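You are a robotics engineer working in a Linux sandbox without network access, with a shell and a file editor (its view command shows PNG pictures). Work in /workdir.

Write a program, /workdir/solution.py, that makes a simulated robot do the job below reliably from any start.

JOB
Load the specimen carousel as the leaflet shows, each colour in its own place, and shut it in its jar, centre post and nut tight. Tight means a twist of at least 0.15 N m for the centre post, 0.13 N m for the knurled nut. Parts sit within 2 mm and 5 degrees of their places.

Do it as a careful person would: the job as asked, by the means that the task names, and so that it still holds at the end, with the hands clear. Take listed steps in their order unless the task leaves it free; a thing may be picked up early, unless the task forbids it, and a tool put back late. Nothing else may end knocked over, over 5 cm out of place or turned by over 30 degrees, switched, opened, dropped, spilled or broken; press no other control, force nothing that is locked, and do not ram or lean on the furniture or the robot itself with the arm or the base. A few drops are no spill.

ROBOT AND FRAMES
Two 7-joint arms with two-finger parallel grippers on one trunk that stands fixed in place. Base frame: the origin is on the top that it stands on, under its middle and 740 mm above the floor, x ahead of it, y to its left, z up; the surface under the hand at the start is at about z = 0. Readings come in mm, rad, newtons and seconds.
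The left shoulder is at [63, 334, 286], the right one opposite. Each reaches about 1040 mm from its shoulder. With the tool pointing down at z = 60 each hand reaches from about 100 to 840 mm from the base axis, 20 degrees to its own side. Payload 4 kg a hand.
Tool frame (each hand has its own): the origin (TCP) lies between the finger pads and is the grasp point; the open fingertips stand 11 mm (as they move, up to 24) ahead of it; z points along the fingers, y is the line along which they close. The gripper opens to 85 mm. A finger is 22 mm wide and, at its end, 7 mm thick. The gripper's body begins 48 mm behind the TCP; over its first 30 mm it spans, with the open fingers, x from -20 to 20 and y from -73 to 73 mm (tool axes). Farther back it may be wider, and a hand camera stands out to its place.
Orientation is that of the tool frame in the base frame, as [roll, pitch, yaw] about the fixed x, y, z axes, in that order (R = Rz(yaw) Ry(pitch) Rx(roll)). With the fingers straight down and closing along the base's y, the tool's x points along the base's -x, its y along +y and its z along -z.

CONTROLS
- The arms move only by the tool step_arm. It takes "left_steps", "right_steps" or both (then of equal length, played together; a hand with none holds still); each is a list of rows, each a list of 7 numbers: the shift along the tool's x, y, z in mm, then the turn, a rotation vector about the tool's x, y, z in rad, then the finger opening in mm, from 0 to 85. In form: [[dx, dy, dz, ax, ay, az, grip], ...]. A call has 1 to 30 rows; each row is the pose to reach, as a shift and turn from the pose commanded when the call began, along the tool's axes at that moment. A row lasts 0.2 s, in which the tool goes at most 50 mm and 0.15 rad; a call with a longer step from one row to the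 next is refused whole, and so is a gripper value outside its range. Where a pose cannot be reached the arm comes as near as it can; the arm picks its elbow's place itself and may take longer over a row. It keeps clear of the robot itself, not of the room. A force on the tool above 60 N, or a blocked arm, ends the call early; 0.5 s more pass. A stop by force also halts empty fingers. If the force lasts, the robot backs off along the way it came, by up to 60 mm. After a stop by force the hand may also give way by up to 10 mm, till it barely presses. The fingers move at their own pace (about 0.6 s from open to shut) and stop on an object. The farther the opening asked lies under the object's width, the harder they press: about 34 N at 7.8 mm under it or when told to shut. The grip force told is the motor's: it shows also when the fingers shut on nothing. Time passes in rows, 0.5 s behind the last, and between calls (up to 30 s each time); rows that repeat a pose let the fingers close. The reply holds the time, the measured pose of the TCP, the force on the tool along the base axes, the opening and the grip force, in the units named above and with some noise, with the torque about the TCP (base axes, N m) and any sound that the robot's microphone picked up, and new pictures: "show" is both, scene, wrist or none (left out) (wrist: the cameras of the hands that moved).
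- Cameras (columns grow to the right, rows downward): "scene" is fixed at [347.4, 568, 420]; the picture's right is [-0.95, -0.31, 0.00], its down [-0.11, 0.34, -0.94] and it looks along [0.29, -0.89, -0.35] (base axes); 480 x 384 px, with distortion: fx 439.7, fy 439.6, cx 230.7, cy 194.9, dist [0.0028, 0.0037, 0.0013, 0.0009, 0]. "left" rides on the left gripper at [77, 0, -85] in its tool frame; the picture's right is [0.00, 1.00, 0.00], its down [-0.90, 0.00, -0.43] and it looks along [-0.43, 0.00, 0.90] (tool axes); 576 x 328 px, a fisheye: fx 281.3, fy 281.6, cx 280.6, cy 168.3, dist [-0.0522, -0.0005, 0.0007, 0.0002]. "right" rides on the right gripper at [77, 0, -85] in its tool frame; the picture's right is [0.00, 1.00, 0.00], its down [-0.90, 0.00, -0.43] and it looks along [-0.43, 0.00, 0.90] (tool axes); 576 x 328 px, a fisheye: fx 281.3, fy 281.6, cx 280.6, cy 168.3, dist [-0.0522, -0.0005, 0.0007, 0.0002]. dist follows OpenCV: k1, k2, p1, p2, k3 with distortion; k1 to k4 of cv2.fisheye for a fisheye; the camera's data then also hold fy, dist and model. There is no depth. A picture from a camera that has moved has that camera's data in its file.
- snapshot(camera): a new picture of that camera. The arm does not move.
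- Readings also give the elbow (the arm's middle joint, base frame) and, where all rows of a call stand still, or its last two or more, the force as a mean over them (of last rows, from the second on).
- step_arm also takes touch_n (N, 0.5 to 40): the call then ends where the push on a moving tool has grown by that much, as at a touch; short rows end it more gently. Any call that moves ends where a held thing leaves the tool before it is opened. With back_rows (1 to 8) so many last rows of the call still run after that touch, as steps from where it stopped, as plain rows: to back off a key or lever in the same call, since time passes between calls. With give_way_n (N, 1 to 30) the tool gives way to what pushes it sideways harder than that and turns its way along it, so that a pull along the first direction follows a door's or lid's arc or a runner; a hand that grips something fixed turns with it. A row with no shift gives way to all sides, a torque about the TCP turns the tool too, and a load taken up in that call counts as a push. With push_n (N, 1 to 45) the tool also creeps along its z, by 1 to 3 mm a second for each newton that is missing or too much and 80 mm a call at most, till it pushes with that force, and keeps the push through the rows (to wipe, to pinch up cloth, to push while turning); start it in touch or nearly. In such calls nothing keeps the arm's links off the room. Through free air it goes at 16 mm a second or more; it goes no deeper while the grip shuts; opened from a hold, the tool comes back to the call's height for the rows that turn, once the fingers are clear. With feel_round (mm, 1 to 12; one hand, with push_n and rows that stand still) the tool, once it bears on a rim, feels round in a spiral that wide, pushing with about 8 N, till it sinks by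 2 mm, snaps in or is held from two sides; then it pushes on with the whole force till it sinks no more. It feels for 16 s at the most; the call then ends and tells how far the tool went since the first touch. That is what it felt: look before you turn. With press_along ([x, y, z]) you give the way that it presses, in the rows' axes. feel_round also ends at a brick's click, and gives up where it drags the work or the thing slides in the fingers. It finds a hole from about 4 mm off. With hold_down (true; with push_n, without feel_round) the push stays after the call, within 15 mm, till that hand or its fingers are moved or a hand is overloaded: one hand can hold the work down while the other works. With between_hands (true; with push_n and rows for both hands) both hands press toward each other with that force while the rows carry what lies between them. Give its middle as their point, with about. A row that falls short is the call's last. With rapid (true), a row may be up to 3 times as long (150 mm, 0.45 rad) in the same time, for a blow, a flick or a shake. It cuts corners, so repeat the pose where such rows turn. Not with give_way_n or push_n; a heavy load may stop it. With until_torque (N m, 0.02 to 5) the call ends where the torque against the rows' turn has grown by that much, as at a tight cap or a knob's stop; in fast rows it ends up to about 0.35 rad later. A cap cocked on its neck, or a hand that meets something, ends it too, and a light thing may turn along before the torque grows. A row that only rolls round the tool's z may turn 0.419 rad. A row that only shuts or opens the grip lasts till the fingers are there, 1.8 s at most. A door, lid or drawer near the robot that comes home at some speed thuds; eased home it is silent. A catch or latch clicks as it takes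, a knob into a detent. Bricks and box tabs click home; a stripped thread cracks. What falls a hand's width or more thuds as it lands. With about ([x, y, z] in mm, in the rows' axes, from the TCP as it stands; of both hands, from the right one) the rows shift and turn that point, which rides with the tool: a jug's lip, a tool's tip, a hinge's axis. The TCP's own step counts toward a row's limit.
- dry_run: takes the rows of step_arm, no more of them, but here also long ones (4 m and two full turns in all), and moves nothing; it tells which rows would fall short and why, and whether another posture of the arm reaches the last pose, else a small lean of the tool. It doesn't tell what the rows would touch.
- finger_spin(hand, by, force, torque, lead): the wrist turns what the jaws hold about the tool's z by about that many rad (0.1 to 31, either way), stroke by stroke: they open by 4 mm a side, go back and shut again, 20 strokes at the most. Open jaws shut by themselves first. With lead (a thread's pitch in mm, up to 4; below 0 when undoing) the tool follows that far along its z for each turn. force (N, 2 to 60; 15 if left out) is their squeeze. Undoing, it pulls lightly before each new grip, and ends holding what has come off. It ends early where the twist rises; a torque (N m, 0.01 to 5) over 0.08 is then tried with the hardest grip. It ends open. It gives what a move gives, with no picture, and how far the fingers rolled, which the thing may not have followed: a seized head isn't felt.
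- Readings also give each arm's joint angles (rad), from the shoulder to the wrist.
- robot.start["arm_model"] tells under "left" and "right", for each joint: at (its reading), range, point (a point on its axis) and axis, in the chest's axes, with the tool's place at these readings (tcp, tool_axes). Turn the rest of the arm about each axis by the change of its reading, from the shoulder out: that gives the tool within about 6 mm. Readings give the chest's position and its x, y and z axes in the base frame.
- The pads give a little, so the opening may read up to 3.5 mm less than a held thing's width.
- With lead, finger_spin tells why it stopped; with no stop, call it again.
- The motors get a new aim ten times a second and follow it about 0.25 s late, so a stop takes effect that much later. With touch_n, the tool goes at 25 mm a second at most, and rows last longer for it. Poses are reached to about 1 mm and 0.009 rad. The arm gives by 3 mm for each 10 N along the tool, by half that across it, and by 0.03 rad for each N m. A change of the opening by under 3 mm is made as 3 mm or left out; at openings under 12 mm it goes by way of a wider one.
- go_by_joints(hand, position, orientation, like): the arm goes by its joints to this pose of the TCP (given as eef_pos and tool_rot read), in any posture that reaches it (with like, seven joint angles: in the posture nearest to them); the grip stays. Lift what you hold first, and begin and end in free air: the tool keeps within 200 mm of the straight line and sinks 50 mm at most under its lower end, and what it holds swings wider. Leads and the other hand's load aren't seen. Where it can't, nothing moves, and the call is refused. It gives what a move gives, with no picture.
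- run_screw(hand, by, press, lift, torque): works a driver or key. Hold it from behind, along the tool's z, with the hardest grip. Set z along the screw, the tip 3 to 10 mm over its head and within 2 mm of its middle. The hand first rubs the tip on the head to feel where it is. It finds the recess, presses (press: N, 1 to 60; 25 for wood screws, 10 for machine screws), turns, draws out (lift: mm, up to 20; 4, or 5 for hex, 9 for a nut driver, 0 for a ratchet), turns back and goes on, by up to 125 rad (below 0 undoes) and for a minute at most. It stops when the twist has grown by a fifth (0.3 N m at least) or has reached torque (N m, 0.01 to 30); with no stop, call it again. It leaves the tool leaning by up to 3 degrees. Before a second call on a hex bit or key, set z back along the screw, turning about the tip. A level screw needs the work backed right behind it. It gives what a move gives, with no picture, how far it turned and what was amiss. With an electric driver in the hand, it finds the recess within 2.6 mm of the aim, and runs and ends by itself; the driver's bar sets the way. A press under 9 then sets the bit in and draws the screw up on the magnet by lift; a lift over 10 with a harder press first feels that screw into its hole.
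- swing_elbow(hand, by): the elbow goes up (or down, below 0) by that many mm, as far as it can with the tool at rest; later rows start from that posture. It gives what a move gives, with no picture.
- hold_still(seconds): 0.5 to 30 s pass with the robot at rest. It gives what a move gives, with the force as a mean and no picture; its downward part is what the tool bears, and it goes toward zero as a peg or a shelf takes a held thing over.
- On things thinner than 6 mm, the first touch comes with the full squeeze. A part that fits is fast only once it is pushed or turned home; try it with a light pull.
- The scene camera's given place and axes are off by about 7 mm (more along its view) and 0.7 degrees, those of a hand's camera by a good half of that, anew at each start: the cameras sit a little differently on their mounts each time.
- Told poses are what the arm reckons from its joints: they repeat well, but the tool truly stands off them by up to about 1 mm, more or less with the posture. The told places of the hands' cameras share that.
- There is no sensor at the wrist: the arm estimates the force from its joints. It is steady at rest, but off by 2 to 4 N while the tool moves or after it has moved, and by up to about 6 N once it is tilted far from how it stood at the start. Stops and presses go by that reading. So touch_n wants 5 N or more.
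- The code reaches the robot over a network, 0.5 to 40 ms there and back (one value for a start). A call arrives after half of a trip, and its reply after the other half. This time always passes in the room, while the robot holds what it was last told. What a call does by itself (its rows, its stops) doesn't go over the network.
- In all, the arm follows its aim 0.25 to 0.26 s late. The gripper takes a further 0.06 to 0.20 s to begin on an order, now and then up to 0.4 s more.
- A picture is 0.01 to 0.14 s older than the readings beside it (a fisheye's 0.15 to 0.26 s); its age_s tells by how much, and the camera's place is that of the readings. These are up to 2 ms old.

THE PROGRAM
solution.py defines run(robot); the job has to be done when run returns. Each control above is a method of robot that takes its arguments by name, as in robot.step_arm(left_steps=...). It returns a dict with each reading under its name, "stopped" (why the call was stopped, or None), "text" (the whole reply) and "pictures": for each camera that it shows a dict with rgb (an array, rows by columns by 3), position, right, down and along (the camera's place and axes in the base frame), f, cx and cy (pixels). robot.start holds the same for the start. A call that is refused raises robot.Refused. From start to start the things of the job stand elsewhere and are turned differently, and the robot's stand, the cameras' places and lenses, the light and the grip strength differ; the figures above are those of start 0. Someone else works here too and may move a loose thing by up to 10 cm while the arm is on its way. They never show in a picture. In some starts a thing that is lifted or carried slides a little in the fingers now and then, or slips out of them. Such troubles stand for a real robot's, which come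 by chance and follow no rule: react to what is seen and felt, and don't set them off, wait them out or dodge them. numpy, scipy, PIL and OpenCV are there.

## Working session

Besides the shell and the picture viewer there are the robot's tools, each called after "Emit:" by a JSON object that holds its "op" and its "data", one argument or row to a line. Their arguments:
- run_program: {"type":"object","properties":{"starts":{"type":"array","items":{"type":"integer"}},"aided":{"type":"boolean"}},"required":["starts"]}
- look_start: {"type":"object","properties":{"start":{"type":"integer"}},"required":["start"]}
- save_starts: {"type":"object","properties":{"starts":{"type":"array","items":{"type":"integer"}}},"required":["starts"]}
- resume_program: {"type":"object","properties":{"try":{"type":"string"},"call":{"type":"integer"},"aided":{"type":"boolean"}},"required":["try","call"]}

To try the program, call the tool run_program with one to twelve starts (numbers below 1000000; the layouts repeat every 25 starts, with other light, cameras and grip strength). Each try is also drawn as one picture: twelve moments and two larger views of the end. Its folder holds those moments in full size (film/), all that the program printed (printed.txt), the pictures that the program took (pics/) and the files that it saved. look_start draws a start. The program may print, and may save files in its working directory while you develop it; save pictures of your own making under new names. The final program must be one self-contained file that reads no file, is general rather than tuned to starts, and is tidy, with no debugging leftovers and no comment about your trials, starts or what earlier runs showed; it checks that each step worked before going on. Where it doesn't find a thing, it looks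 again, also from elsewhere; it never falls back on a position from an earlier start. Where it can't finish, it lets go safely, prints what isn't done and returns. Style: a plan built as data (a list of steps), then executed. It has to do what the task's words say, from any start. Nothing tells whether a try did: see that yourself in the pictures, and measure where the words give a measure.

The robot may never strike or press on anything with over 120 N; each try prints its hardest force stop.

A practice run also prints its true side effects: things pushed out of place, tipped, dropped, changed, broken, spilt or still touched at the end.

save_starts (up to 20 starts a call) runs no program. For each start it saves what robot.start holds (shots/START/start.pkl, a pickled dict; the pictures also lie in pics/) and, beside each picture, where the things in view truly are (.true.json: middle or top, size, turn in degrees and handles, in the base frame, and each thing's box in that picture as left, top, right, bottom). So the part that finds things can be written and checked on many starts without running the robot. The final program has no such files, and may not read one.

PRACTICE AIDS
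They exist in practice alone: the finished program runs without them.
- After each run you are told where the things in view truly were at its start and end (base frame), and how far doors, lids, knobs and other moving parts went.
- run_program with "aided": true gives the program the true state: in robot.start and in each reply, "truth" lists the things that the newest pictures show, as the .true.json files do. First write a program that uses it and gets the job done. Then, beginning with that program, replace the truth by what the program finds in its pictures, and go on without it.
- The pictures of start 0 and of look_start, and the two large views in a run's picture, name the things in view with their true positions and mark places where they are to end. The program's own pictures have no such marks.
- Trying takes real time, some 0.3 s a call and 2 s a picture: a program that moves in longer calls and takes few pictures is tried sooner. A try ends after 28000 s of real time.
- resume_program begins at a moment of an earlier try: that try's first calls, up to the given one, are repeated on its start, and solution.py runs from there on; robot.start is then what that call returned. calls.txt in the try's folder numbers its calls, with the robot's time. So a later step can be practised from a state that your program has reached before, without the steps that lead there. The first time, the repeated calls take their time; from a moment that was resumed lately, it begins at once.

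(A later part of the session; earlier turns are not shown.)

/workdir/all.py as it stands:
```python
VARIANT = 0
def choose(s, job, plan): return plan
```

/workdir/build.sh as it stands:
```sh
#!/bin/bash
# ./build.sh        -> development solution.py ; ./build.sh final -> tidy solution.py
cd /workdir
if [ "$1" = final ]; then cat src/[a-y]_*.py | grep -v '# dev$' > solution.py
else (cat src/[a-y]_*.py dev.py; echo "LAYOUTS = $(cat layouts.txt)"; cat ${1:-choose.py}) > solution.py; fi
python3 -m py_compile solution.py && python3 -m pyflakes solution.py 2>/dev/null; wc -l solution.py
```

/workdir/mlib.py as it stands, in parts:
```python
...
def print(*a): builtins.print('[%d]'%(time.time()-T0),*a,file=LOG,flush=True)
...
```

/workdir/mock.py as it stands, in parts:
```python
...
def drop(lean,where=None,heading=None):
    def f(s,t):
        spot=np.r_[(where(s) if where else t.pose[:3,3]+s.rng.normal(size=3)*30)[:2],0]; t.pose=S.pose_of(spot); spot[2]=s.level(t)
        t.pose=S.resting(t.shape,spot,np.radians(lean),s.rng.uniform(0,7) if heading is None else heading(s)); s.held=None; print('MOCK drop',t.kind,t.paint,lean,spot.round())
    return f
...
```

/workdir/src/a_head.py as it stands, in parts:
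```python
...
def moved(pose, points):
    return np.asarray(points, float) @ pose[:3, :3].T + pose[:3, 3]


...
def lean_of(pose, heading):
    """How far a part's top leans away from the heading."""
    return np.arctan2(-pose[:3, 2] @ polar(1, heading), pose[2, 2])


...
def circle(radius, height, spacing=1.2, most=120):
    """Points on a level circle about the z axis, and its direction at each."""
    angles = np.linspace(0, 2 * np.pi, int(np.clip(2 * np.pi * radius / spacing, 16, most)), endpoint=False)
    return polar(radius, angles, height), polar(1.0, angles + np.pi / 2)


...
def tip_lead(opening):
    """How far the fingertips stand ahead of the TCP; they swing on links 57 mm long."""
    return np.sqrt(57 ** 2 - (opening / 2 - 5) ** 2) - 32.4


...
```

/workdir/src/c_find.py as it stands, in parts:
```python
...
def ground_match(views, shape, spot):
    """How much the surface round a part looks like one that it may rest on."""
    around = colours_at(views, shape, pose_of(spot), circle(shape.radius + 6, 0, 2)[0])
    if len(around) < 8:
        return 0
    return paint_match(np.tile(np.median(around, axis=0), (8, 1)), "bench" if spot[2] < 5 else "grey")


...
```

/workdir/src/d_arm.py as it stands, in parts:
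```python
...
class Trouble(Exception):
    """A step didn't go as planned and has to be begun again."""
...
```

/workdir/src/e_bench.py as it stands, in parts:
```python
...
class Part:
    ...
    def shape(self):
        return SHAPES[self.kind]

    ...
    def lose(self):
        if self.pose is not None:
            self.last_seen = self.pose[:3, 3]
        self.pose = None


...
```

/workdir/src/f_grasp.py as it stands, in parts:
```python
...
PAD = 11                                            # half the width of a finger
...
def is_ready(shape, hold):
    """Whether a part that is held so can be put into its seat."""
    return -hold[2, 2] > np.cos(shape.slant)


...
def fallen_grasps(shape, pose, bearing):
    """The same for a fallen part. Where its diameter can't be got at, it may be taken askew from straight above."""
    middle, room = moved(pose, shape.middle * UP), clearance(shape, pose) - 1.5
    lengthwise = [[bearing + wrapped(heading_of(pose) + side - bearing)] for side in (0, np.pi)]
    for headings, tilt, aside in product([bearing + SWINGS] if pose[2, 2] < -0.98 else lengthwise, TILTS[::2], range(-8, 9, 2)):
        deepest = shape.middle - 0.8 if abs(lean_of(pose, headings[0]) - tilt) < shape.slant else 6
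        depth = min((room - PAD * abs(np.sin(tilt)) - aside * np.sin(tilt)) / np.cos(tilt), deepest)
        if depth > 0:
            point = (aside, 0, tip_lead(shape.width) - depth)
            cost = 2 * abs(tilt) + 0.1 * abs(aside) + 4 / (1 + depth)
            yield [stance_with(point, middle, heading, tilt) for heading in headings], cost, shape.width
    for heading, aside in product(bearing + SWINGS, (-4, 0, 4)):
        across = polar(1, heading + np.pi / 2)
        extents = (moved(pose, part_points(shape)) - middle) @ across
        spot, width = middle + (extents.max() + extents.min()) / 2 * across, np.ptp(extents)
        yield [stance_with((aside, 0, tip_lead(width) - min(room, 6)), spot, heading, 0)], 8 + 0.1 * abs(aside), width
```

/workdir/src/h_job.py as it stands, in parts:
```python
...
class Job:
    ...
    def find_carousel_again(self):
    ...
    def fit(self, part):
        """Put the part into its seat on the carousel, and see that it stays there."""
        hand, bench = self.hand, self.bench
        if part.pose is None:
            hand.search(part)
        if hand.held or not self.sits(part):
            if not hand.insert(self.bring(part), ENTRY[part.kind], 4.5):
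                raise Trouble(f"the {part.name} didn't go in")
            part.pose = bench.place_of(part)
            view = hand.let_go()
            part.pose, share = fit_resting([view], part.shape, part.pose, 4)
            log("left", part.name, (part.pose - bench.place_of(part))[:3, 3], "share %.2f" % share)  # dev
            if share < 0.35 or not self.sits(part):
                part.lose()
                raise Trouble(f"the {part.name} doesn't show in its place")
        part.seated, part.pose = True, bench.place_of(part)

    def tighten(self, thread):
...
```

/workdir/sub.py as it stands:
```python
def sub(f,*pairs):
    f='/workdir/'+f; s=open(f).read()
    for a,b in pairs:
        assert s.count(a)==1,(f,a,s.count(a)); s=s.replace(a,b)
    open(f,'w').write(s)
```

```bash
cd /workdir; sed -n 1,170p mock.py | cut -c1-260
```

```text
import sys,pickle,json,importlib.util,os,time,cv2,numpy as np
os.makedirs('/tmp/mock',exist_ok=True)
spec=importlib.util.spec_from_file_location('solution','/workdir/solution.py'); S=importlib.util.module_from_spec(spec); sys.modules['solution']=S; spec.loader.exec_module(S)
from scipy.spatial.transform import Rotation as Rot
COL=dict(yellow=(220,190,40),orange=(215,110,35),red=(200,50,45),pink=(215,140,160),purple=(130,60,160),blue=(55,70,170),teal=(50,175,170),green=(60,150,62),white=(215,212,210),black=(40,40,40),brass=(170,135,50),copper=(200,120,65))
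def truth(s):
    T={}
    for c in ['scene','left','right']:
        for t in json.load(open(f'/workdir/shots/{s%25}/pics/000_{c}.true.json'))['things']: T[tuple(t['centre'])]=t
    return list(T.values())
class Thing:
    def __init__(s,kind,paint,pose): s.kind,s.paint,s.pose=kind,paint,pose; s.shape=S.SHAPES[kind]
class Mock:
    class Refused(Exception): pass
    def __init__(s,seed,events=()):
        s.rng=np.random.default_rng(seed); s.start=pickle.load(open(f'/workdir/shots/{seed%25}/start.pkl','rb')); s.events=dict(events); s.n=0; s.t=0; s.lifts=0
        s.tool={k:S.pose_of(s.start[k+'_eef_pos'],Rot.from_euler('xyz',s.start[k+'_tool_rot']).as_matrix()) for k in('left','right')}; s.w=85; s.held=None; s.turns=0
        s.cam=S.Camera(s.start['pictures']['right'],s.tool['right']); s.cam.mount=s.cam.mount@S.shifted(np.eye(4),s.rng.normal(size=6)*[2,2,2,.004,.004,.004])
        v,u=np.mgrid[:328,:576]; d=(np.dstack([u,v])-s.cam.middle)/s.cam.focal; r=np.linalg.norm(d,axis=2); th=r.copy()
        for _ in range(6): th=r/np.polyval(s.cam.bend,th**2)
        s.rays=np.dstack([d/r[...,None]*np.sin(th)[...,None],np.cos(th)]).astype(np.float32)
        T=truth(seed); g=lambda n:[t for t in T if t['name']==n]; at=lambda t,z=0,y=0:S.pose_of([*t[:2],z],S.turn(y*S.UP))
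        s.things=[Thing('base','black',at(g('jar base')[0]['centre'],0,.8)),Thing('plate','white',at(g('carousel plate')[0]['centre'],0,1.4))]
        s.things+=[Thing('mount',p,at(t['centre'])) for p,t in zip(S.MOUNTS,g('small mount'))]+[Thing('collar','copper',at(t['centre'])) for t in g('grounding collar')]
        rc=np.mean([t['centre'] for t in g('pin stub')],0); rack=at(rc,0,s.rng.uniform(-.4,.4)+np.pi/2*(seed%2)*0+ (lambda P:np.arctan2(*np.linalg.svd(P-P.mean(0))[2][0,::-1]))(np.array([t['centre'][:2] for t in g('pin stub')])))
        s.holes=np.array([(x,y,12) for x in(-96,-48,0,48,96) for y in(-24,24)],float)
        s.things+=[Thing('stub',p,S.pose_of(c)) for p,c in zip(S.STUBS,S.moved(rack,s.rng.permutation(s.holes)))]+[Thing('rack','black',rack)]
        for kind,p,c in(('lid','white',(750,-570)),('post','brass',(730,-280)),('nut','black',(650,-200))):
            for k in range(999):
                q=np.array(c)+s.rng.normal(size=2)*k/3
                if all(np.linalg.norm(q-o.pose[:2,3])>o.shape.radius+S.SHAPES[kind].radius+20 for o in s.things): break
            s.things.append(Thing(kind,p,at(q)))
    def find(s,kind,paint=None): return next(t for t in s.things if t.kind==kind and paint in(None,t.paint))
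    def render(s):
        eye=s.tool['right']@s.cam.mount; D=s.rays@eye[:3,:3].T.astype(np.float32); o=eye[:3,3]
        depth=np.where(D[...,2]<-1e-3,-o[2]/np.minimum(D[...,2],-1e-3),1e5); im=np.full((328,576,3),140,np.float32); inv=np.linalg.inv(eye)
        for t in sorted(s.things,key=lambda t:t.kind=='lid'):
            px=s.cam.pixels(S.moved(inv@t.pose,S.part_points(t.shape) if t.kind!='rack' else np.array([(x,y,z) for x in np.linspace(-120,120,9) for y in(-45,0,45) for z in(0,12)]))); lo=np.maximum(px.min(0).astype(int)-3,0); hi=px.max(0).astype(int)+4
            if (hi<=0).any(): continue
            sl=np.s_[lo[1]:hi[1],lo[0]:hi[0]]; d=D[sl]@t.pose[:3,:3]; e=S.moved(np.linalg.inv(t.pose),o)
            if not d.size: continue
            for k,(R,z0,z1) in enumerate(t.shape.drums):
                a=(d[...,:2]**2).sum(2)+1e-12; b=d[...,:2]@e[:2]; disc=b*b-a*(e[:2]@e[:2]-R*R); q=np.sqrt(np.maximum(disc,0)); ta,tb=(z0-e[2])/d[...,2],(z1-e[2])/d[...,2]
                tin=np.maximum((-b-q)/a,np.minimum(ta,tb)); hit=(disc>0)&(tin<np.minimum((-b+q)/a,np.maximum(ta,tb)))&(tin>0)&(tin<depth[sl]+.01)
                if t.kind=='rack':
                    t1,t2=(np.array([-120,-45,0])-e)/d,(np.array([120,45,12])-e)/d; tin=np.minimum(t1,t2).max(2); hit=(tin<np.maximum(t1,t2).min(2))&(tin>0)&(tin<depth[sl]+.01)
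                P=e+tin[...,None]*d; top=P[...,2]>z1-.01; r=np.hypot(P[...,0],P[...,1]); c=np.tile(np.float32(COL[t.paint]),d.shape[:2]+(1,))
                if t.kind=='rack': c[:]=90
                if (t.kind,k) in(('stub',0),('stub',2),('post',1),('base',2)): c[:]=185
                if t.kind=='base': c[top&(abs(np.linalg.norm((P+d/d[...,2:])[...,:2],axis=2)-87.5)<1.3)]=(200,70,40)
                if t.kind=='mount': c[top&(r<4.6)]=200
                if t.kind=='collar': c[top&(r<10.4)]=80; c[(P[...,2]<z0+.01)&(r<13)]=80
                if t.kind=='nut': c[(P[...,2]<z0+.01)&(r<3)]=120
                if t.kind in('plate','lid') and k: c[top&(r<t.shape.marks[0][0])]=30
                if t.kind=='plate':
                    kk=np.hypot(P[...,0]-42,P[...,1]); c[top&(kk<6.8)]=(200,50,40); c[top&(kk<4.8)]=215; c[top&(kk<3.5)]=30
                    for h in S.polar(66,np.radians(np.arange(0,360,36))): c[top&(np.linalg.norm(P[...,:2]-h[:2],axis=2)<2)]=30
                c[~top&(P[...,2]>z0+.01)]*=.65
                if (t.kind,k)==('lid',0): c=im[sl]*np.where(top[...,None],(.8,.9,.88),(.62,.75,.73))
                im[sl][hit]=c[hit]; depth[sl][hit]=tin[hit]
            if t.kind=='base' and s.find('plate').pose[2,3]<5:
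                for z in range(20,32): cv2.circle(im,tuple(int(v*16) for v in s.cam.pixels(S.moved(inv@t.pose,[42,0,z]))),int(16*3*281/np.linalg.norm(e-[42,0,25])),(190,40,40),-1,8,4)
        im[s.cam.clear_of_fingers(s.w)==0]=20
        im=np.clip(cv2.GaussianBlur(im,(0,0),.8)+s.rng.normal(size=im.shape)*2,0,255).astype(np.uint8); cv2.imwrite('%03d.jpg'%s.n,im[...,::-1]); return im
    def level(s,t):
        c=S.moved(t.pose,t.shape.middle*S.UP); r=np.hypot(*(c-s.find('base').pose[:3,3])[:2]); pl=s.find('plate'); rk=s.find('rack')
        if rk.shape.radial(S.moved(np.linalg.inv(rk.pose),c))<2: return 12
        return 0 if r>95 else 30 if pl.pose[2,3]>5 and pl is not t and r<80 else 15
    def floor(s,t):
        "height of t's origin when it rests where it is"
        b=s.find('base').pose; rel=S.moved(np.linalg.inv(b),t.pose[:3,3])
        if t.pose[2,2]<.98: return s.level(t)-min(S.moved(S.pose_of([0,0,0],t.pose[:3,:3]),S.part_points(t.shape))[:,2])
        for st in S.make_plan():
            if st.arguments and st.arguments[0].kind==t.kind and np.linalg.norm(st.arguments[0].seat[:2,3]-rel[:2])<3:
                return st.arguments[0].seat[2,3]+(max(0,st.arguments[1].length-s.turns*st.arguments[1].pitch) if t.kind in('post','nut') else 0)
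        inhole=np.linalg.norm(S.moved(s.find('rack').pose,s.holes)[:,:2]-t.pose[:2,3],axis=1).min()<2
        return s.level(t)+(8 if t.kind=='stub' and not inhole else 0)
    def settle(s,t):
        lean=np.degrees(np.arccos(np.clip(t.pose[2,2],-1,1))); c=S.moved(t.pose,t.shape.middle*S.UP)
        rest=0 if lean<11 and (t.kind!='stub' or s.floor(t) in(12,30)) else min(t.shape.rests,key=lambda r:abs(r-lean))
        print('MOCK release',t.kind,t.paint,'lean %.0f -> %d'%(lean,rest),'fall %.1f'%(t.pose[2,3]-s.floor(t)),c.round()) if rest or lean>3 else 0
        if rest: t.pose=S.resting(t.shape,np.r_[c[:2],s.level(t)],np.radians(rest),S.heading_of(t.pose))
        else: t.pose=S.pose_of(t.pose[:3,3],S.turn(S.yaw_of(t.pose)*S.UP)); t.pose[2,3]=s.floor(t)
    def reply(s,stopped=None,show=None,text=''):
        s.n+=1; r=dict(s.start); r.update(stopped=stopped,text=text+(stopped or ''),time=s.t,pictures={})
        for k,p in s.tool.items():
            r[k+'_eef_pos']=list(p[:3,3].round(1).tolist()); r[k+'_tool_rot']=list(Rot.from_matrix(p[:3,:3]).as_euler('xyz'))
        p=s.tool['right']; r['right_width']=s.w; r['right_joint angles']=[0]*6+[S.wrapped(np.arctan2(p[0,1],-p[1,1])-np.arctan2(p[1,3]+334,p[0,3]-62))]
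        if show: r['pictures']={'right':dict(rgb=s.render())}
        if s.n in s.events: s.events[s.n](s)
        return r
    def jaw(s,g):
        T=s.tool['right']
        if s.held and g>s.w: s.settle(s.held); s.held=None
        if not s.held and g<s.w:
            for t in s.things[::-1]:
                if not t.shape.width or np.linalg.norm((t.pose-T)[:3,3])>120: continue
                P=S.moved(np.linalg.inv(T)@t.pose,np.concatenate([S.circle(r,h,.5)[0] for r,a,b in t.shape.drums for h in np.linspace(a,b,12)])); P=P[(abs(P[:,0])<11)&(P[:,2]<24.3)&(P[:,2]>-14)]
                if len(P) and abs(P[:,1]).max()<s.w/2+.5 and g<np.ptp(P[:,1]):
                    t.pose[:3,3]-=T[:3,1]*(P[:,1].max()+P[:,1].min())/2; s.held=t; s.hold=np.linalg.inv(T)@t.pose; s.w=np.ptp(P[:,1])-.4; s.lifts+=1; s.since=0; s.turns*=t.pose[2,3]>30; break
        if not s.held: s.w=g
    def step_arm(s,left_steps=None,right_steps=None,show=None,touch_n=None,**kw):
        side,rows=('left',left_steps) if left_steps else('right',right_steps); T0=s.tool[side]; assert 1<=len(rows)<=30; prev=np.zeros(7); s.t+=.5
        for r in np.array(rows):
            da=(Rot.from_rotvec(r[3:6])*Rot.from_rotvec(prev[3:6]).inv()).as_rotvec(); roll=np.linalg.norm(da[:2])<1e-3 and np.linalg.norm((r-prev)[:3])<1e-3
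            if np.linalg.norm((r-prev)[:3])>50 or np.linalg.norm(da)>(.419 if roll else .15): raise s.Refused('step too long %s'%(r-prev))
            prev=r; s.t+=.2; before=s.tool[side]; s.tool[side]=T0@S.pose_of(r[:3],S.turn(r[3:6]))
            if side=='left': continue
            if s.held:
                s.held.pose=s.tool[side]@s.hold; under=s.floor(s.held)-s.held.pose[2,3]; s.since+=1
                if s.held.kind in('post','nut') and under>-1.5 and roll:
                    s.turns+=da[2]/6.283
                    if s.turns>4.1 and 'until_torque' in kw: return s.reply('torque grown',show)
                if under>.5 and touch_n:
                    s.tool[side][2,3]+=under; s.held.pose[2,3]+=under; return s.reply("the commanded pose now lies on the row's line",show)
                f=s.events.get(('lift',s.lifts))
                f=f or s.events.get(('kind',s.held.kind,s.held.paint)) 
                if f and s.since==6:
                    s.events.pop(('kind',s.held.kind,s.held.paint),0)
                    t=s.held; f(s,t)
                    if not s.held: s.w=0; return s.reply('the held thing left the tool',show)
            s.jaw(r[6]); pts=S.moved(s.tool[side],S.hand_points(round(s.w)))
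            if s.held: pts2=S.moved(s.held.pose,S.part_points(s.held.shape))
            for t in s.things:
                if t is not s.held and np.linalg.norm((t.pose-s.tool[side])[:3,3])<220:
                    if S.gap_to(t.shape,t.pose,pts)<-.5: print('MOCK hand hits',t.kind,t.paint,'call',s.n+1)
                    if s.held and np.linalg.norm((before-s.tool[side])[:2,3])>6 and S.gap_to(t.shape,t.pose,pts2)<-.5 and s.held.kind!='lid': print('MOCK',s.held.kind,'hits',t.kind,'call',s.n+1)
        return s.reply(None,show)
    def hold_still(s,seconds): return s.reply()
    def go_by_joints(s,hand,position,orientation,like): s.tool[hand]=S.pose_of(position,Rot.from_euler('xyz',orientation).as_matrix()); return s.reply()
    def finger_spin(s,hand,by,force,torque,lead):
        s.jaw(0); t=s.held; z=t.pose[2,3]; s.turns+=by/6.283; s.jaw(s.w+8); s.tool[hand][2,3]+=t.pose[2,3]-z; s.t+=4*by
        return s.reply('it turns too hard, or the strokes slip, at about 0.20 N m' if s.turns>(3.9 if t.kind=='post' else 7.1) else None,text='fingers rolled: %.1f strokes: 3 '%by)
    def report(s):
        b=np.linalg.inv(s.find('base').pose); print('calls',s.n,'time %.0f'%s.t)
        for st in S.make_plan():
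            if st.arguments:
                p=st.arguments[0]; seat=p.seat; e=min(np.linalg.norm((b@t.pose-seat)[:3,3]) for t in s.things if (t.kind,t.paint)==(p.kind,p.paint)); print('%s %.1f'%(p.name,e),end='; ')
        print()
def drop(lean,where=None,heading=None):
    def f(s,t):
        spot=np.r_[(where(s) if where else t.pose[:3,3]+s.rng.normal(size=3)*30)[:2],0]; t.pose=S.pose_of(spot); spot[2]=s.level(t)
        t.pose=S.resting(t.shape,spot,np.radians(lean),s.rng.uniform(0,7) if heading is None else heading(s)); s.held=None; print('MOCK drop',t.kind,t.paint,lean,spot.round())
    return f
def shove(kind,paint,shift,angle=0):
    def f(s):
        t=s.find(kind,paint); M=S.pose_of(t.pose[:3,3]+np.r_[shift,0],S.turn(angle*S.UP))@S.pose_of(-t.pose[:3,3])
        for o in s.things:
            if o is t or (o is not s.held and o.pose[2,3]>5 and t.shape.radial(S.moved(np.linalg.inv(t.pose),o.pose[:3,3]))<t.shape.drums[0][0] and kind in('rack','base') and o.kind!=kind): o._new=M@o.pose
        for o in s.things: o.pose=o.__dict__.pop('_new',o.pose)
        print('MOCK shove',kind,shift)
    return f
rk=lambda x,y:(lambda s:S.moved(s.find('rack').pose,[x,y,0])); bs=lambda x,y:(lambda s:s.find('base').pose[:3,3]+(x,y,0))
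SCEN={'none':({},None),
 'stubs':({('kind','stub','yellow'):drop(180,bs(-20,170)),('kind','stub','black'):drop(97,bs(20,130)),('kind','stub','orange'):drop(47,bs(-60,150)),('kind','stub','blue'):drop(97,bs(0,66)),('kind','stub','white'):drop(180,bs(0,106))},('plate','stub')),
 'edge':({('kind','stub','yellow'):drop(97,rk(0,55),lambda s:S.yaw_of(s.find('rack').pose)),('kind','stub','black'):drop(97,rk(30,-56),lambda s:S.yaw_of(s.find('rack').pose)+.8),('kind','stub','orange'):drop(180,rk(24,0)),('kind','stub','blue'):drop(47,rk(-72,
 'parts':({('kind','post','brass'):drop(90,bs(150,90)),('kind','mount','black'):drop(90,bs(170,40)),('kind','mount','red'):drop(180,bs(130,120)),('kind','collar','copper'):drop(180,bs(140,60))},('plate','post','mount','collar')),
 'top':({('kind','nut','black'):drop(180,bs(140,80)),('kind','lid','white'):drop(0,bs(210,-180)),('kind','plate','white'):drop(0,bs(-170,150))},('plate','post','lid','nut')),
 'moves':({17:shove('base',None,(70,50),.4),42:shove('rack',None,(40,60),.3)},('plate','stub')),
}
if __name__=='__main__':
    name=sys.argv[2] if len(sys.argv)>2 else 'none'; D='/tmp/mock/'+name; os.makedirs(D,exist_ok=True); os.chdir(D); ev,kinds=SCEN[name]
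    if kinds: S.choose=lambda s,job,plan:[st for st in plan if not st.arguments or st.arguments[0].kind in kinds]
    m=Mock(int(sys.argv[1]),ev); t0=time.time(); S.run(m); m.report(); print('real %.0f'%(time.time()-t0))
```

```bash
cd /workdir; grep -v "^\[[0-9]*\]   #" /tmp/mock/top/log.txt | grep -v "spot " | tail -n 40 | cut -c1-200
```

```text
[59] seems lid 0.08 [ 772.35 -323.89    0.  ] 1.00
[59] seems lid 0.08 [ 820.52 -321.06    0.  ] 1.00
[60] seems lid 0.11 [ 631.4  -228.37    0.  ] 1.00
[60] seems lid 0.09 [ 593.23 -399.85   29.98] 1.00
[60] seems lid 0.06 [ 520.33 -412.16   29.98] 1.00
[60] seems lid 0.05 [ 530.59 -345.3    29.98] 1.00
[60] seems lid 0.03 [ 664.41 -388.45    0.  ] 1.00
[60] seems lid 0.03 [ 667.8  -409.54    0.  ] 1.00
[60] seems lid 0.09 [ 914.69 -528.47    0.  ] 1.00
[60] seems lid 0.08 [ 851.37 -406.47    0.  ] 1.00
[60] seems lid 0.08 [ 897.97 -438.4     0.  ] 1.00
[60] seems lid 0.07 [ 789.37 -620.09    0.  ] 1.00
[60] seems lid 0.04 [ 900.87 -466.32    0.  ] 1.00
[61] seems lid 0.08 [ 914.23 -383.84    0.  ] 1.00
[61] seems lid 0.07 [ 937.37 -435.93    0.  ] 1.00
[63] seems lid 0.11 [ 534.93 -328.08   29.98] 1.00
[64] seems lid 0.12 [ 627.46 -267.18    0.  ] 1.00
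[64] seems lid 0.12 [ 674.96 -167.44    0.  ] 1.00
[64] seems lid 0.09 [ 822.97 -275.1     0.  ] 1.00
[64] seems lid 0.07 [ 823.42 -247.15    0.  ] 1.00
[64] seems lid 0.06 [ 771.58 -220.85    0.  ] 1.00
[64] seems lid 0.06 [ 772.84 -250.32    0.  ] 1.00
[65] seems lid 0.38 [ 538.21 -369.09   15.98] 1.00
[65] close [('0.09', array([ 516., -348.,   30.]), '1.00'), ('0.07', array([ 559., -391.,   30.]), '1.00')]
[65] seems lid 0.15 [ 514.65 -304.77   29.98] 1.00
[65] seems lid 0.12 [ 522.14 -262.91    0.  ] 1.00
[65] seems lid 0.11 [ 631.28 -190.36    0.  ] 1.00
[65] seems lid 0.09 [ 596.66 -302.87   14.98] 1.00
[65] seems lid 0.09 [ 589.44 -314.31   29.98] 1.00
[66] seems lid 0.12 [ 865.86 -277.59    0.  ] 1.00
[67] seems lid 0.13 [ 453.43 -318.45   14.98] 1.00
[67] seems lid 0.12 [ 465.89 -284.76    0.  ] 1.00
[67] seems lid 0.07 [ 490.26 -279.55    0.  ] 1.00
[67] seems lid 0.00 [471.79 -36.18  12.  ] 1.00
[69] seems lid 0.02 [786.34  76.09   0.  ] 1.00
[70] seems lid 0.07 [454.73 -24.94  12.  ] 1.00
[70] seems lid 0.06 [395.48  14.8   12.  ] 1.00
[70] seems lid 0.00 [427.62  -3.32  12.  ] 1.00
[70] TROUBLE the lid is nowhere to be seen
[70] === STEP take the hand away
```

```bash
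cd /workdir; for s in top moves parts; do echo "== $s"; grep MOCK /tmp/mock_*_$s.txt | head -8| cut -c1-150; grep -v "^\[[0-9]*\]   #" /tmp/mock/$s/log.txt | grep -v "spot \|seems" | awk '/TROUBLE/{c++} {a[NR]=$0} END{for(i=NR-24;i<=NR;i++) print a[i]}' | cut -c1-190; done; tail -n 4 /tmp/mock_2_stubs.txt /tmp/mock_3_edge.txt | cut -c1-300
```

```text
== top
MOCK drop plate white 0 [ 369. -218.    0.]
MOCK drop lid white 0 [ 749. -548.    0.]
[38] measure plate shift [-0.02 -0.03  0.  ] share 1.00 paint 1.00
[38] hold plate [ 0.01  0.   36.3 ] shift [ 0.01 -0.01 -0.  ] 0.89 free [ 0.02 -0.01 -0.02] [ 0.   -0.01 -0.  ] 0.89
[38] yaw in hand 0.0
[38] carousel [ 539.07 -367.99    0.02] 45.8 shift [0.06 0.01 0.02] share 1.00
[38] hole None
[38] lower plate [-0.05 -0.   -0.02] comp [-0.03 -0.04]
[38] left plate [-0.04 -0.01  0.  ] share 0.82
[38] === STEP screw the centre post tight
[38] grasp centre post [ 726.11 -277.43   29.39    0.09    0.  ] width 19.8 opening 31.8
[38] measure centre post shift [0.02 0.01 0.  ] share 0.98 paint 1.00
[39] hold centre post [ 0.02  0.   29.4 ] shift [-0.1  -0.05 -0.  ] 0.99 free [-0.04 -0.05 -0.03] [ 0.    0.08 -0.  ] 0.99
[39] carousel [ 538.97 -368.05   -0.02] 45.8 shift [-0.1  -0.06 -0.03] share 1.00
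[39] hole None
[39] lower centre post [0.06 0.01 0.02] comp [0.04 0.01]
[39] === STEP put the lid in its place
[39] grasp lid [ 749.93 -570.04   78.9    -0.33    0.1 ] width 28.0 opening 40.0
[39] measure lid shift [0.04 0.09 0.  ] share 0.97 paint 1.00
[39] TROUBLE the lid slipped out of the fingers
[39] === STEP put the lid in its place
[40] close []
[40] close [('0.08', array([ 516., -346.,   30.]), '1.00'), ('0.07', array([ 559., -391.,   30.]), '1.00')]
[56] close []
[65] close [('0.09', array([ 516., -348.,   30.]), '1.00'), ('0.07', array([ 559., -391.,   30.]), '1.00')]
[70] TROUBLE the lid is nowhere to be seen
[70] === STEP take the hand away
== moves
MOCK shove base (70, 50)
MOCK shove rack (40, 60)



[0] === STEP move the left hand aside
[0] === STEP find the parts
[0] seal [ 577.  -324.5    0. ] 0.99541104
[0] calibrated [ 580.   -324.99    0.  ] 1.0 [ 79.51  -0.83 -84.03] [139. 139. 139.]
[11] rack (523.4747924804688, -35.17034149169922) (48.96413040161133, 192.3555908203125) 41.60789489746094
[11] === STEP put the plate in its place
[11] grasp plate [ 408.92 -132.03   36.28    0.18    0.  ] width 22.0 opening 34.0
[11] measure plate shift [0.09 0.08 0.  ] share 1.00 paint 1.00
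[11] grasp plate [ 409.01 -131.95   36.28    0.88    0.  ] width 22.0 opening 34.0
[11] measure plate shift [-0.02 -0.1   0.  ] share 1.00 paint 1.00
[12] hold plate [ 0.03  0.   36.3 ] shift [ 0.01 -0.    0.  ] 0.89 free [ 0.03 -0.   -0.07] [ 0.   -0.03  0.  ] 0.89
[12] yaw in hand -0.0
[12] carousel [ 579.99 -324.97   -0.02] 45.8 shift [-0.    0.02 -0.02] share 1.00
[12] hole None
[12] lower plate [ 0.05 -0.02  0.02] comp [ 0.02 -0.03]
[12] left plate [ 2.07 -0.3   0.  ] share 0.10
[12] TROUBLE the plate doesn't show in its place
[12] === STEP put the plate in its place
[20] close [('0.11', array([ 669., -278.,    0.]), '1.00'), ('0.08', array([ 578., -325.,   20.]), '1.00'), ('0.06', array([ 658., -261.,    0.]), '1.00'), ('0.04', array([ 658., -278.,   15
[45] close [('0.10', array([ 669., -277.,    0.]), '1.00'), ('0.09', array([ 578., -327.,   20.]), '1.00'), ('0.06', array([ 658., -261.,    0.]), '1.00'), ('0.00', array([ 656., -272.,   15
[61] TROUBLE the plate is nowhere to be seen
[61] === STEP take the hand away
== parts
MOCK drop post brass 90 [ 668. -244.    0.]
MOCK release post brass lean 90 -> 90 fall -0.0 [ 668. -274.   10.]
MOCK release post brass lean 6 -> 0 fall 0.0 [ 638. -274.   11.]
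MOCK drop mount black 90 [ 688. -294.    0.]
MOCK drop mount red 180 [ 648. -214.    0.]
[22] === STEP put the black mount in its place
[25] close [('0.89', array([ 688., -294.,   -0.]), '-0.00'), ('0.89', array([ 688., -294.,   -0.]), '-0.00'), ('0.87', array([ 688., -294.,   -0.]), '-0.00'), ('0.87', array([ 688., -294.,  
[25] grasp black mount [ 672.45 -284.09   23.06   -0.57    1.05] width 25.0 opening 37.0
[26] measure black mount shift [ 0.05 -0.08  0.  ] share 0.82 paint 1.00
[26] aside black mount [ 674.21 -282.58   27.38   -0.95   -0.52] rest 0.00
[26] lower black mount [-0.01 -0.02 -0.18] comp [0.01 0.01]
[26] grasp black mount [ 667.98 -273.97   32.6     0.1     0.  ] width 25.0 opening 37.0
[26] measure black mount shift [0.1  0.05 0.  ] share 0.92 paint 1.00
[26] hold black mount [-0.02  0.   32.6 ] shift [-0.12  0.    0.  ] 0.80 free [-0.28 -0.02  0.22] [ 0.   -0.23  0.  ] 0.81
[26] carousel [ 518.02 -333.94    0.04] 45.7 shift [ 0.03  0.02 -0.01] share 1.00
[26] hole None
[26] lower black mount [ 0.    0.   -0.04] comp [-0.01 -0.03]
[26] left black mount [ 0.12 -0.19  0.  ] share 0.79
[26] === STEP put the red mount in its place
[26] grasp red mount [ 709.05 -403.92   32.6    -0.11    0.  ] width 25.0 opening 37.0
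[26] measure red mount shift [-0.06 -0.05  0.  ] share 0.95 paint 1.00
[26] TROUBLE the red mount slipped out of the fingers
[26] === STEP put the red mount in its place
[35] close [('0.00', array([ 669., -215.,    0.]), '0.00'), ('0.00', array([ 669., -221.,   -0.]), '-0.01'), ('0.00', array([ 633., -238.,    0.]), '0.00'), ('0.00', array([ 625., -243.,   -
[75] close [('0.00', array([ 670., -216.,    0.]), '0.00'), ('0.00', array([ 669., -221.,   -0.]), '-0.01'), ('0.00', array([ 632., -234.,    0.]), '0.00'), ('0.00', array([ 631., -234.,    
[81] close [('0.00', array([ 502., -422.,   15.]), '-0.00'), ('0.00', array([ 494., -423.,   15.]), '-0.00'), ('0.00', array([ 496., -422.,   15.]), '-1.00'), ('0.00', array([ 501., -435.,  
[85] close [('0.14', array([ 651., -225.,    0.]), '0.00'), ('0.12', array([ 653., -225.,   -0.]), '-0.00'), ('0.00', array([ 669., -220.,   -0.]), '-0.01'), ('0.00', array([ 629., -225.,   
[135] close [('0.00', array([578., -38.,  12.]), '-0.01'), ('0.00', array([577., -35.,  12.]), '0.00'), ('0.00', array([583., -40.,  12.]), '-1.00'), ('0.00', array([555., -21.,  12.]), '0.0
[139] TROUBLE the red mount is nowhere to be seen
[139] === STEP take the hand away
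==> /tmp/mock_2_stubs.txt <==tail: cannot open '/tmp/mock_3_edge.txt' for reading: No such file or directory
```

```bash
cd /workdir; grep -v "^\[[0-9]*\]   #" /tmp/mock/stubs/log.txt | grep -v "spot \|seems" | tail -n 32 | cut -c1-170; grep -A8 "lid slipped" /tmp/mock/top/log.txt | cut -c1-170; grep -m12 "seems lid" /tmp/mock/top/log.txt; ps aux | grep mock | head -3
```

```text
[411] TROUBLE the orange stub couldn't be brought over its place
[411] === STEP put the orange stub in its place
[418] close [('0.94', array([ 497., -207.,    0.]), '0.68'), ('0.94', array([ 497., -207.,    0.]), '0.68'), ('0.94', array([ 497., -207.,    0.]), '0.68'), ('0.94', arra
[418] grasp orange stub [ 485.54 -202.24   28.03   -0.39    0.73] width 18.0 opening 30.0
[418] measure orange stub shift [-0.03 -0.22  0.  ] share 0.94 paint 1.00
[419] aside orange stub [ 485.77 -202.04   28.     -0.41    0.73] rest 0.82
[419] lower orange stub [ 0.03  0.04 -0.  ] comp [-0.02  0.04]
[426] close [('0.95', array([ 497., -207.,    0.]), '0.68'), ('0.95', array([ 497., -207.,    0.]), '0.68'), ('0.95', array([ 497., -207.,    0.]), '0.68'), ('0.95', arra
[426] grasp orange stub [ 485.65 -202.16   28.04   -0.39    0.73] width 18.0 opening 30.0
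[427] measure orange stub shift [-0.01  0.03  0.  ] share 0.93 paint 1.00
[427] aside orange stub [ 485.76 -202.04   28.02   -0.41    0.73] rest 0.82
[427] lower orange stub [-0.06  0.04 -0.02] comp [-0.03  0.05]
[435] close [('0.94', array([ 497., -207.,   -0.]), '0.68'), ('0.94', array([ 497., -207.,   -0.]), '0.68'), ('0.93', array([ 497., -207.,   -0.]), '0.68'), ('0.93', arra
[435] grasp orange stub [ 485.79 -201.95   28.03   -0.42    0.73] width 18.0 opening 30.0
[435] measure orange stub shift [-0.12 -0.1   0.  ] share 0.94 paint 1.00
[435] aside orange stub [ 485.74 -202.03   28.     -0.41    0.73] rest 0.82
[435] lower orange stub [ 0.06 -0.07 -0.  ] comp [ 0.03 -0.02]
[443] close [('0.96', array([ 497., -207.,    0.]), '0.68'), ('0.96', array([ 497., -207.,    0.]), '0.68'), ('0.96', array([ 497., -207.,    0.]), '0.68'), ('0.96', arra
[443] grasp orange stub [ 485.75 -202.24   28.04   -0.39    0.73] width 18.0 opening 30.0
[443] measure orange stub shift [-0.15 -0.2   0.  ] share 0.93 paint 1.00
[443] aside orange stub [ 485.77 -202.05   28.02   -0.41    0.73] rest 0.82
[443] lower orange stub [-0.07 -0.05 -0.02] comp [-0.02 -0.03]
[451] close [('0.95', array([ 497., -207.,    0.]), '0.68'), ('0.95', array([ 497., -207.,    0.]), '0.68'), ('0.93', array([ 497., -207.,   -0.]), '0.68'), ('0.93', arra
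[451] grasp orange stub [ 485.59 -202.5    28.03   -0.38    0.73] width 18.0 opening 30.0
[451] measure orange stub shift [ 0.02 -0.12  0.  ] share 0.94 paint 1.00
[451] aside orange stub [ 485.73 -202.03   28.05   -0.41    0.73] rest 0.82
[451] lower orange stub [ 0.07 -0.07 -0.05] comp [ 0.03 -0.02]
[458] close [('0.96', array([ 497., -207.,    0.]), '0.68'), ('0.96', array([ 497., -207.,    0.]), '0.68'), ('0.95', array([ 497., -207.,    0.]), '0.68'), ('0.95', arra
[458] grasp orange stub [ 485.62 -202.28   28.03   -0.39    0.73] width 18.0 opening 30.0
[459] measure orange stub shift [ 0.07 -0.04  0.  ] share 0.94 paint 1.00
[459] aside orange stub [ 485.76 -202.04   28.02   -0.41    0.73] rest 0.82
[459] lower orange stub [-0.06 -0.06 -0.02] comp [-0.03 -0.03]
[39] TROUBLE the lid slipped out of the fingers
[39] === STEP put the lid in its place
[39]   #78 step[2] {} t=316.5 p=[684.0, -506.1, 154.3] rot=[-3.142, -0.105, -0.249] F=[0.0, 0.0, 0.0] Tz=0.00 w=0.0/0 q=[0. 0. 0. 0. 0. 0. 0.] 
[39]   #79 step[7] {'show': 'wrist'} t=318.4 p=[651.2, -570.9, 144.0] rot=[-3.142, -0.445, -0.0] F=[0.0, 0.0, 0.0] Tz=0.00 w=15.0/0 q=[0.  0.  0.  0.  0.  0.  0.4] 
[39]   #80 step[7] {'show': 'wrist'} t=320.3 p=[651.2, -445.9, 144.0] rot=[3.142, -0.445, -0.0] F=[0.0, 0.0, 0.0] Tz=0.00 w=15.0/0 q=[0.  0.  0.  0.  0.  0.  0.2] 
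[40] seems lid 0.98 [ 749.05 -548.02    0.  ] 1.00
[40]   #81 step[8] {'show': 'wrist'} t=322.4 p=[716.1, -608.0, 125.0] rot=[3.142, -0.445, -0.0] F=[0.0, 0.0, 0.0] Tz=0.00 w=15.0/0 q=[0.  0.  0.  0.  0.  0.  0.4] 
[40]   #82 step[6] {'show': 'wrist'} t=324.1 p=[716.1, -492.5, 125.0] rot=[3.142, -0.445, -0.0] F=[0.0, 0.0, 0.0] Tz=0.00 w=15.0/0 q=[0.  0.  0.  0.  0.  0.  0.2] 
[40] close []
[40] seems lid 0.98 [ 749.05 -548.02    0.  ] 1.00
[40] seems lid 0.44 [ 537.73 -367.61   15.98] 1.00
[40] seems lid 0.15 [ 616.37 -396.81   29.98] 1.00
[40] seems lid 0.12 [ 624.24 -406.24   14.98] 1.00
[40] seems lid 0.11 [ 588.4  -384.81   29.98] 1.00
[40] seems lid 0.11 [ 560.8  -389.22   29.98] 1.00
[41] seems lid 0.98 [ 749.01 -548.04    0.  ] 1.00
[41] seems lid 0.14 [ 623.16 -442.98    0.  ] 1.00
[41] seems lid 0.13 [ 738.03 -547.91    0.  ] 1.00
[41] seems lid 0.10 [ 746.21 -558.66    0.  ] 1.00
[41] seems lid 0.10 [ 615.12 -412.94   14.98] 1.00
[41] seems lid 0.09 [ 703.45 -440.74    0.  ] 1.00
agent     5556  0.0  0.0   7696  3268 ?        S    21:29   0:00 timeout 3000 python3 mock.py 2 stubs
agent     5773  0.0  0.0   4320  2628 ?        S    21:37   0:00 grep mock
```

```bash
cd /workdir; pkill -f "mock.py"; sleep 1; pkill -f "mock.py"; python3 - <<'E'
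from sub import sub
sub('src/f_grasp.py',
('''    """Whether a part that is held so can be put into its seat."""
    return -hold[2, 2] > np.cos(shape.slant)
''','''    """Whether a part that is held so can be put into its seat: the fingers are in line and end above its underside."""
    corners = moved(np.linalg.inv(hold), [(side, 0, tip_lead(shape.width)) for side in (-PAD, PAD)])
    return -hold[2, 2] > np.cos(shape.slant) and corners[:, 2].min() > 0.4
'''),
('''        deepest = shape.middle - 0.8 if abs(lean_of(pose, headings[0]) - tilt) < shape.slant else 6
''','''        askew = abs(lean_of(pose, headings[0]) - tilt)
        deepest = shape.middle - 0.8 - (PAD + abs(aside)) * askew if askew < shape.slant else 6
'''))
sub('src/h_job.py',
('''                part.lose()
                raise Trouble(f"the {part.name} doesn't show in its place")
''','''                part.lose()
                self.find_carousel_again()
                raise Trouble(f"the {part.name} doesn't show in its place")
'''))
E
./build.sh all.py; python3 - <<'E'
import cv2,numpy as np
ims=[cv2.imread('/tmp/mock/top/%03d.jpg'%n) for n in (78,79,80,81) if cv2.imread('/tmp/mock/top/%03d.jpg'%n) is not None]
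print(len(ims)); 
ims+= [ims[0]*0]*(4-len(ims))
cv2.imwrite('/workdir/v/m1.png',np.vstack([np.hstack(ims[:2]),np.hstack(ims[2:])]))
E
```

```text
1688 solution.py
3[ WARN:0@0.009] global loadsave.cpp:275 findDecoder imread_('/tmp/mock/top/078.jpg'): can't open/read file: check file path/integrity
```

View /workdir/v/m1.png

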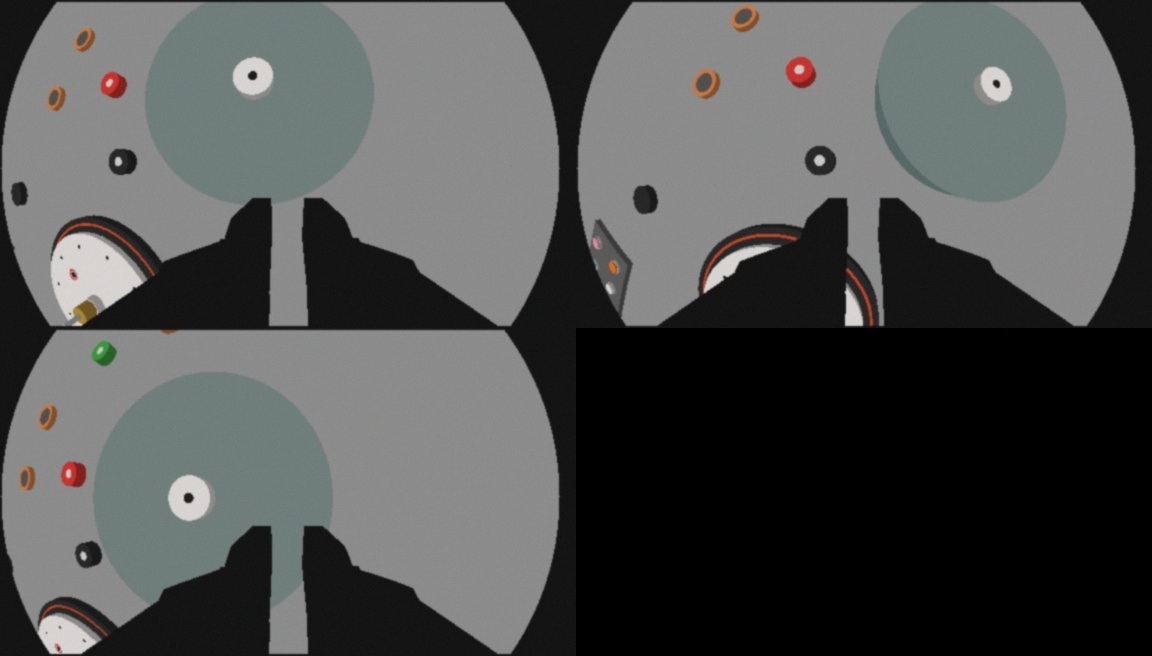

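```bash
cd /workdir; python3 - <<'E'
from sub import sub
sub('src/c_find.py',
('''circle(shape.radius + 6, 0, 2)[0])''','''circle(shape.radius + max(6, shape.middle), 0, 2)[0])'''))
sub('mock.py',("drop(180,bs(130,120))","drop(180,bs(200,120))"),("('kind','collar','copper'):drop(180,bs(140,60))","('kind','collar','copper'):drop(180,bs(140,30))"))
E
./build.sh all.py; rm /tmp/mock_*; (for s in "2 stubs" "3 edge"; do timeout 900 python3 -u mock.py $s > "/tmp/mock_${s// /_}.txt" 2>&1; done) > /dev/null 2>&1 &
(for s in "4 top" "5 moves" "6 parts"; do timeout 900 python3 -u mock.py $s > "/tmp/mock_${s// /_}.txt" 2>&1; done) > /dev/null 2>&1 &
sleep 330; for f in /tmp/mock_*_*.txt; do echo "== $f"; grep -v "^plate \|^real" $f | tail -n 22 | cut -c1-140; done
```

```text
1688 solution.py
== /tmp/mock_2_stubs.txt
MOCK drop stub yellow 180 [ 537. -187.    0.]
put the yellow stub in its place: the yellow stub slipped out of the fingers
MOCK release stub yellow lean 102 -> 97 fall -0.0 [ 557. -177.    9.]
MOCK release stub yellow lean 46 -> 47 fall -0.0 [ 555. -178.    8.]
MOCK release stub yellow lean 47 -> 47 fall -0.0 [ 554. -180.    8.]
MOCK drop stub black 97 [ 577. -227.    0.]
put the black stub in its place: the black stub slipped out of the fingers
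MOCK release stub black lean 46 -> 47 fall 0.0 [ 578. -229.    8.]
MOCK drop stub orange 47 [ 497. -207.    0.]
put the orange stub in its place: the orange stub slipped out of the fingers
MOCK release stub orange lean 47 -> 47 fall -0.0 [ 497. -207.    8.]
MOCK drop stub blue 97 [ 557. -291.   30.]
put the blue stub in its place: the blue stub slipped out of the fingers
== /tmp/mock_4_top.txt
MOCK drop plate white 0 [ 369. -218.    0.]
put the plate in its place: the plate slipped out of the fingers
MOCK drop lid white 0 [ 749. -548.    0.]
put the lid in its place: the lid slipped out of the fingers
MOCK drop nut black 180 [ 679. -288.    0.]
screw the knurled nut tight: the knurled nut slipped out of the fingers
MOCK release nut black lean 90 -> 90 fall 0.0 [ 679. -288.   16.]
MOCK release nut black lean 6 -> 0 fall 0.0 [ 689. -308.    7.]
The carousel is loaded and shut in its jar.
calls 128 time 626
== /tmp/mock_5_moves.txt
MOCK shove base (70, 50)
put the plate in its place: the plate doesn't show in its place
MOCK shove rack (40, 60)
put the plate in its place: the plate is nowhere to be seen
Not done: put the plate in its place; put the yellow stub in its place; put the black stub in its place; put the orange stub in its place; p
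calls 96 time 220
== /tmp/mock_6_parts.txt
MOCK drop post brass 90 [ 668. -244.    0.]
screw the centre post tight: the centre post slipped out of the fingers
MOCK release post brass lean 90 -> 90 fall -0.0 [ 668. -274.   10.]
MOCK release post brass lean 6 -> 0 fall 0.0 [ 638. -274.   11.]
MOCK drop mount black 90 [ 688. -294.    0.]
put the black mount in its place: the black mount slipped out of the fingers
MOCK drop mount red 180 [ 718. -214.    0.]
put the red mount in its place: the red mount slipped out of the fingers
MOCK release mount red lean 90 -> 90 fall 0.0 [ 718. -214.   12.]
MOCK release mount red lean 6 -> 0 fall 0.0 [ 728. -214.    9.]
MOCK drop collar copper 180 [ 658. -304.    0.]
put the black mount's collar in its place: the black mount's collar slipped out of the fingers
MOCK release collar copper lean 90 -> 90 fall -0.0 [ 658. -304.   15.]
The carousel is loaded and shut in its jar.
calls 189 time 512
```

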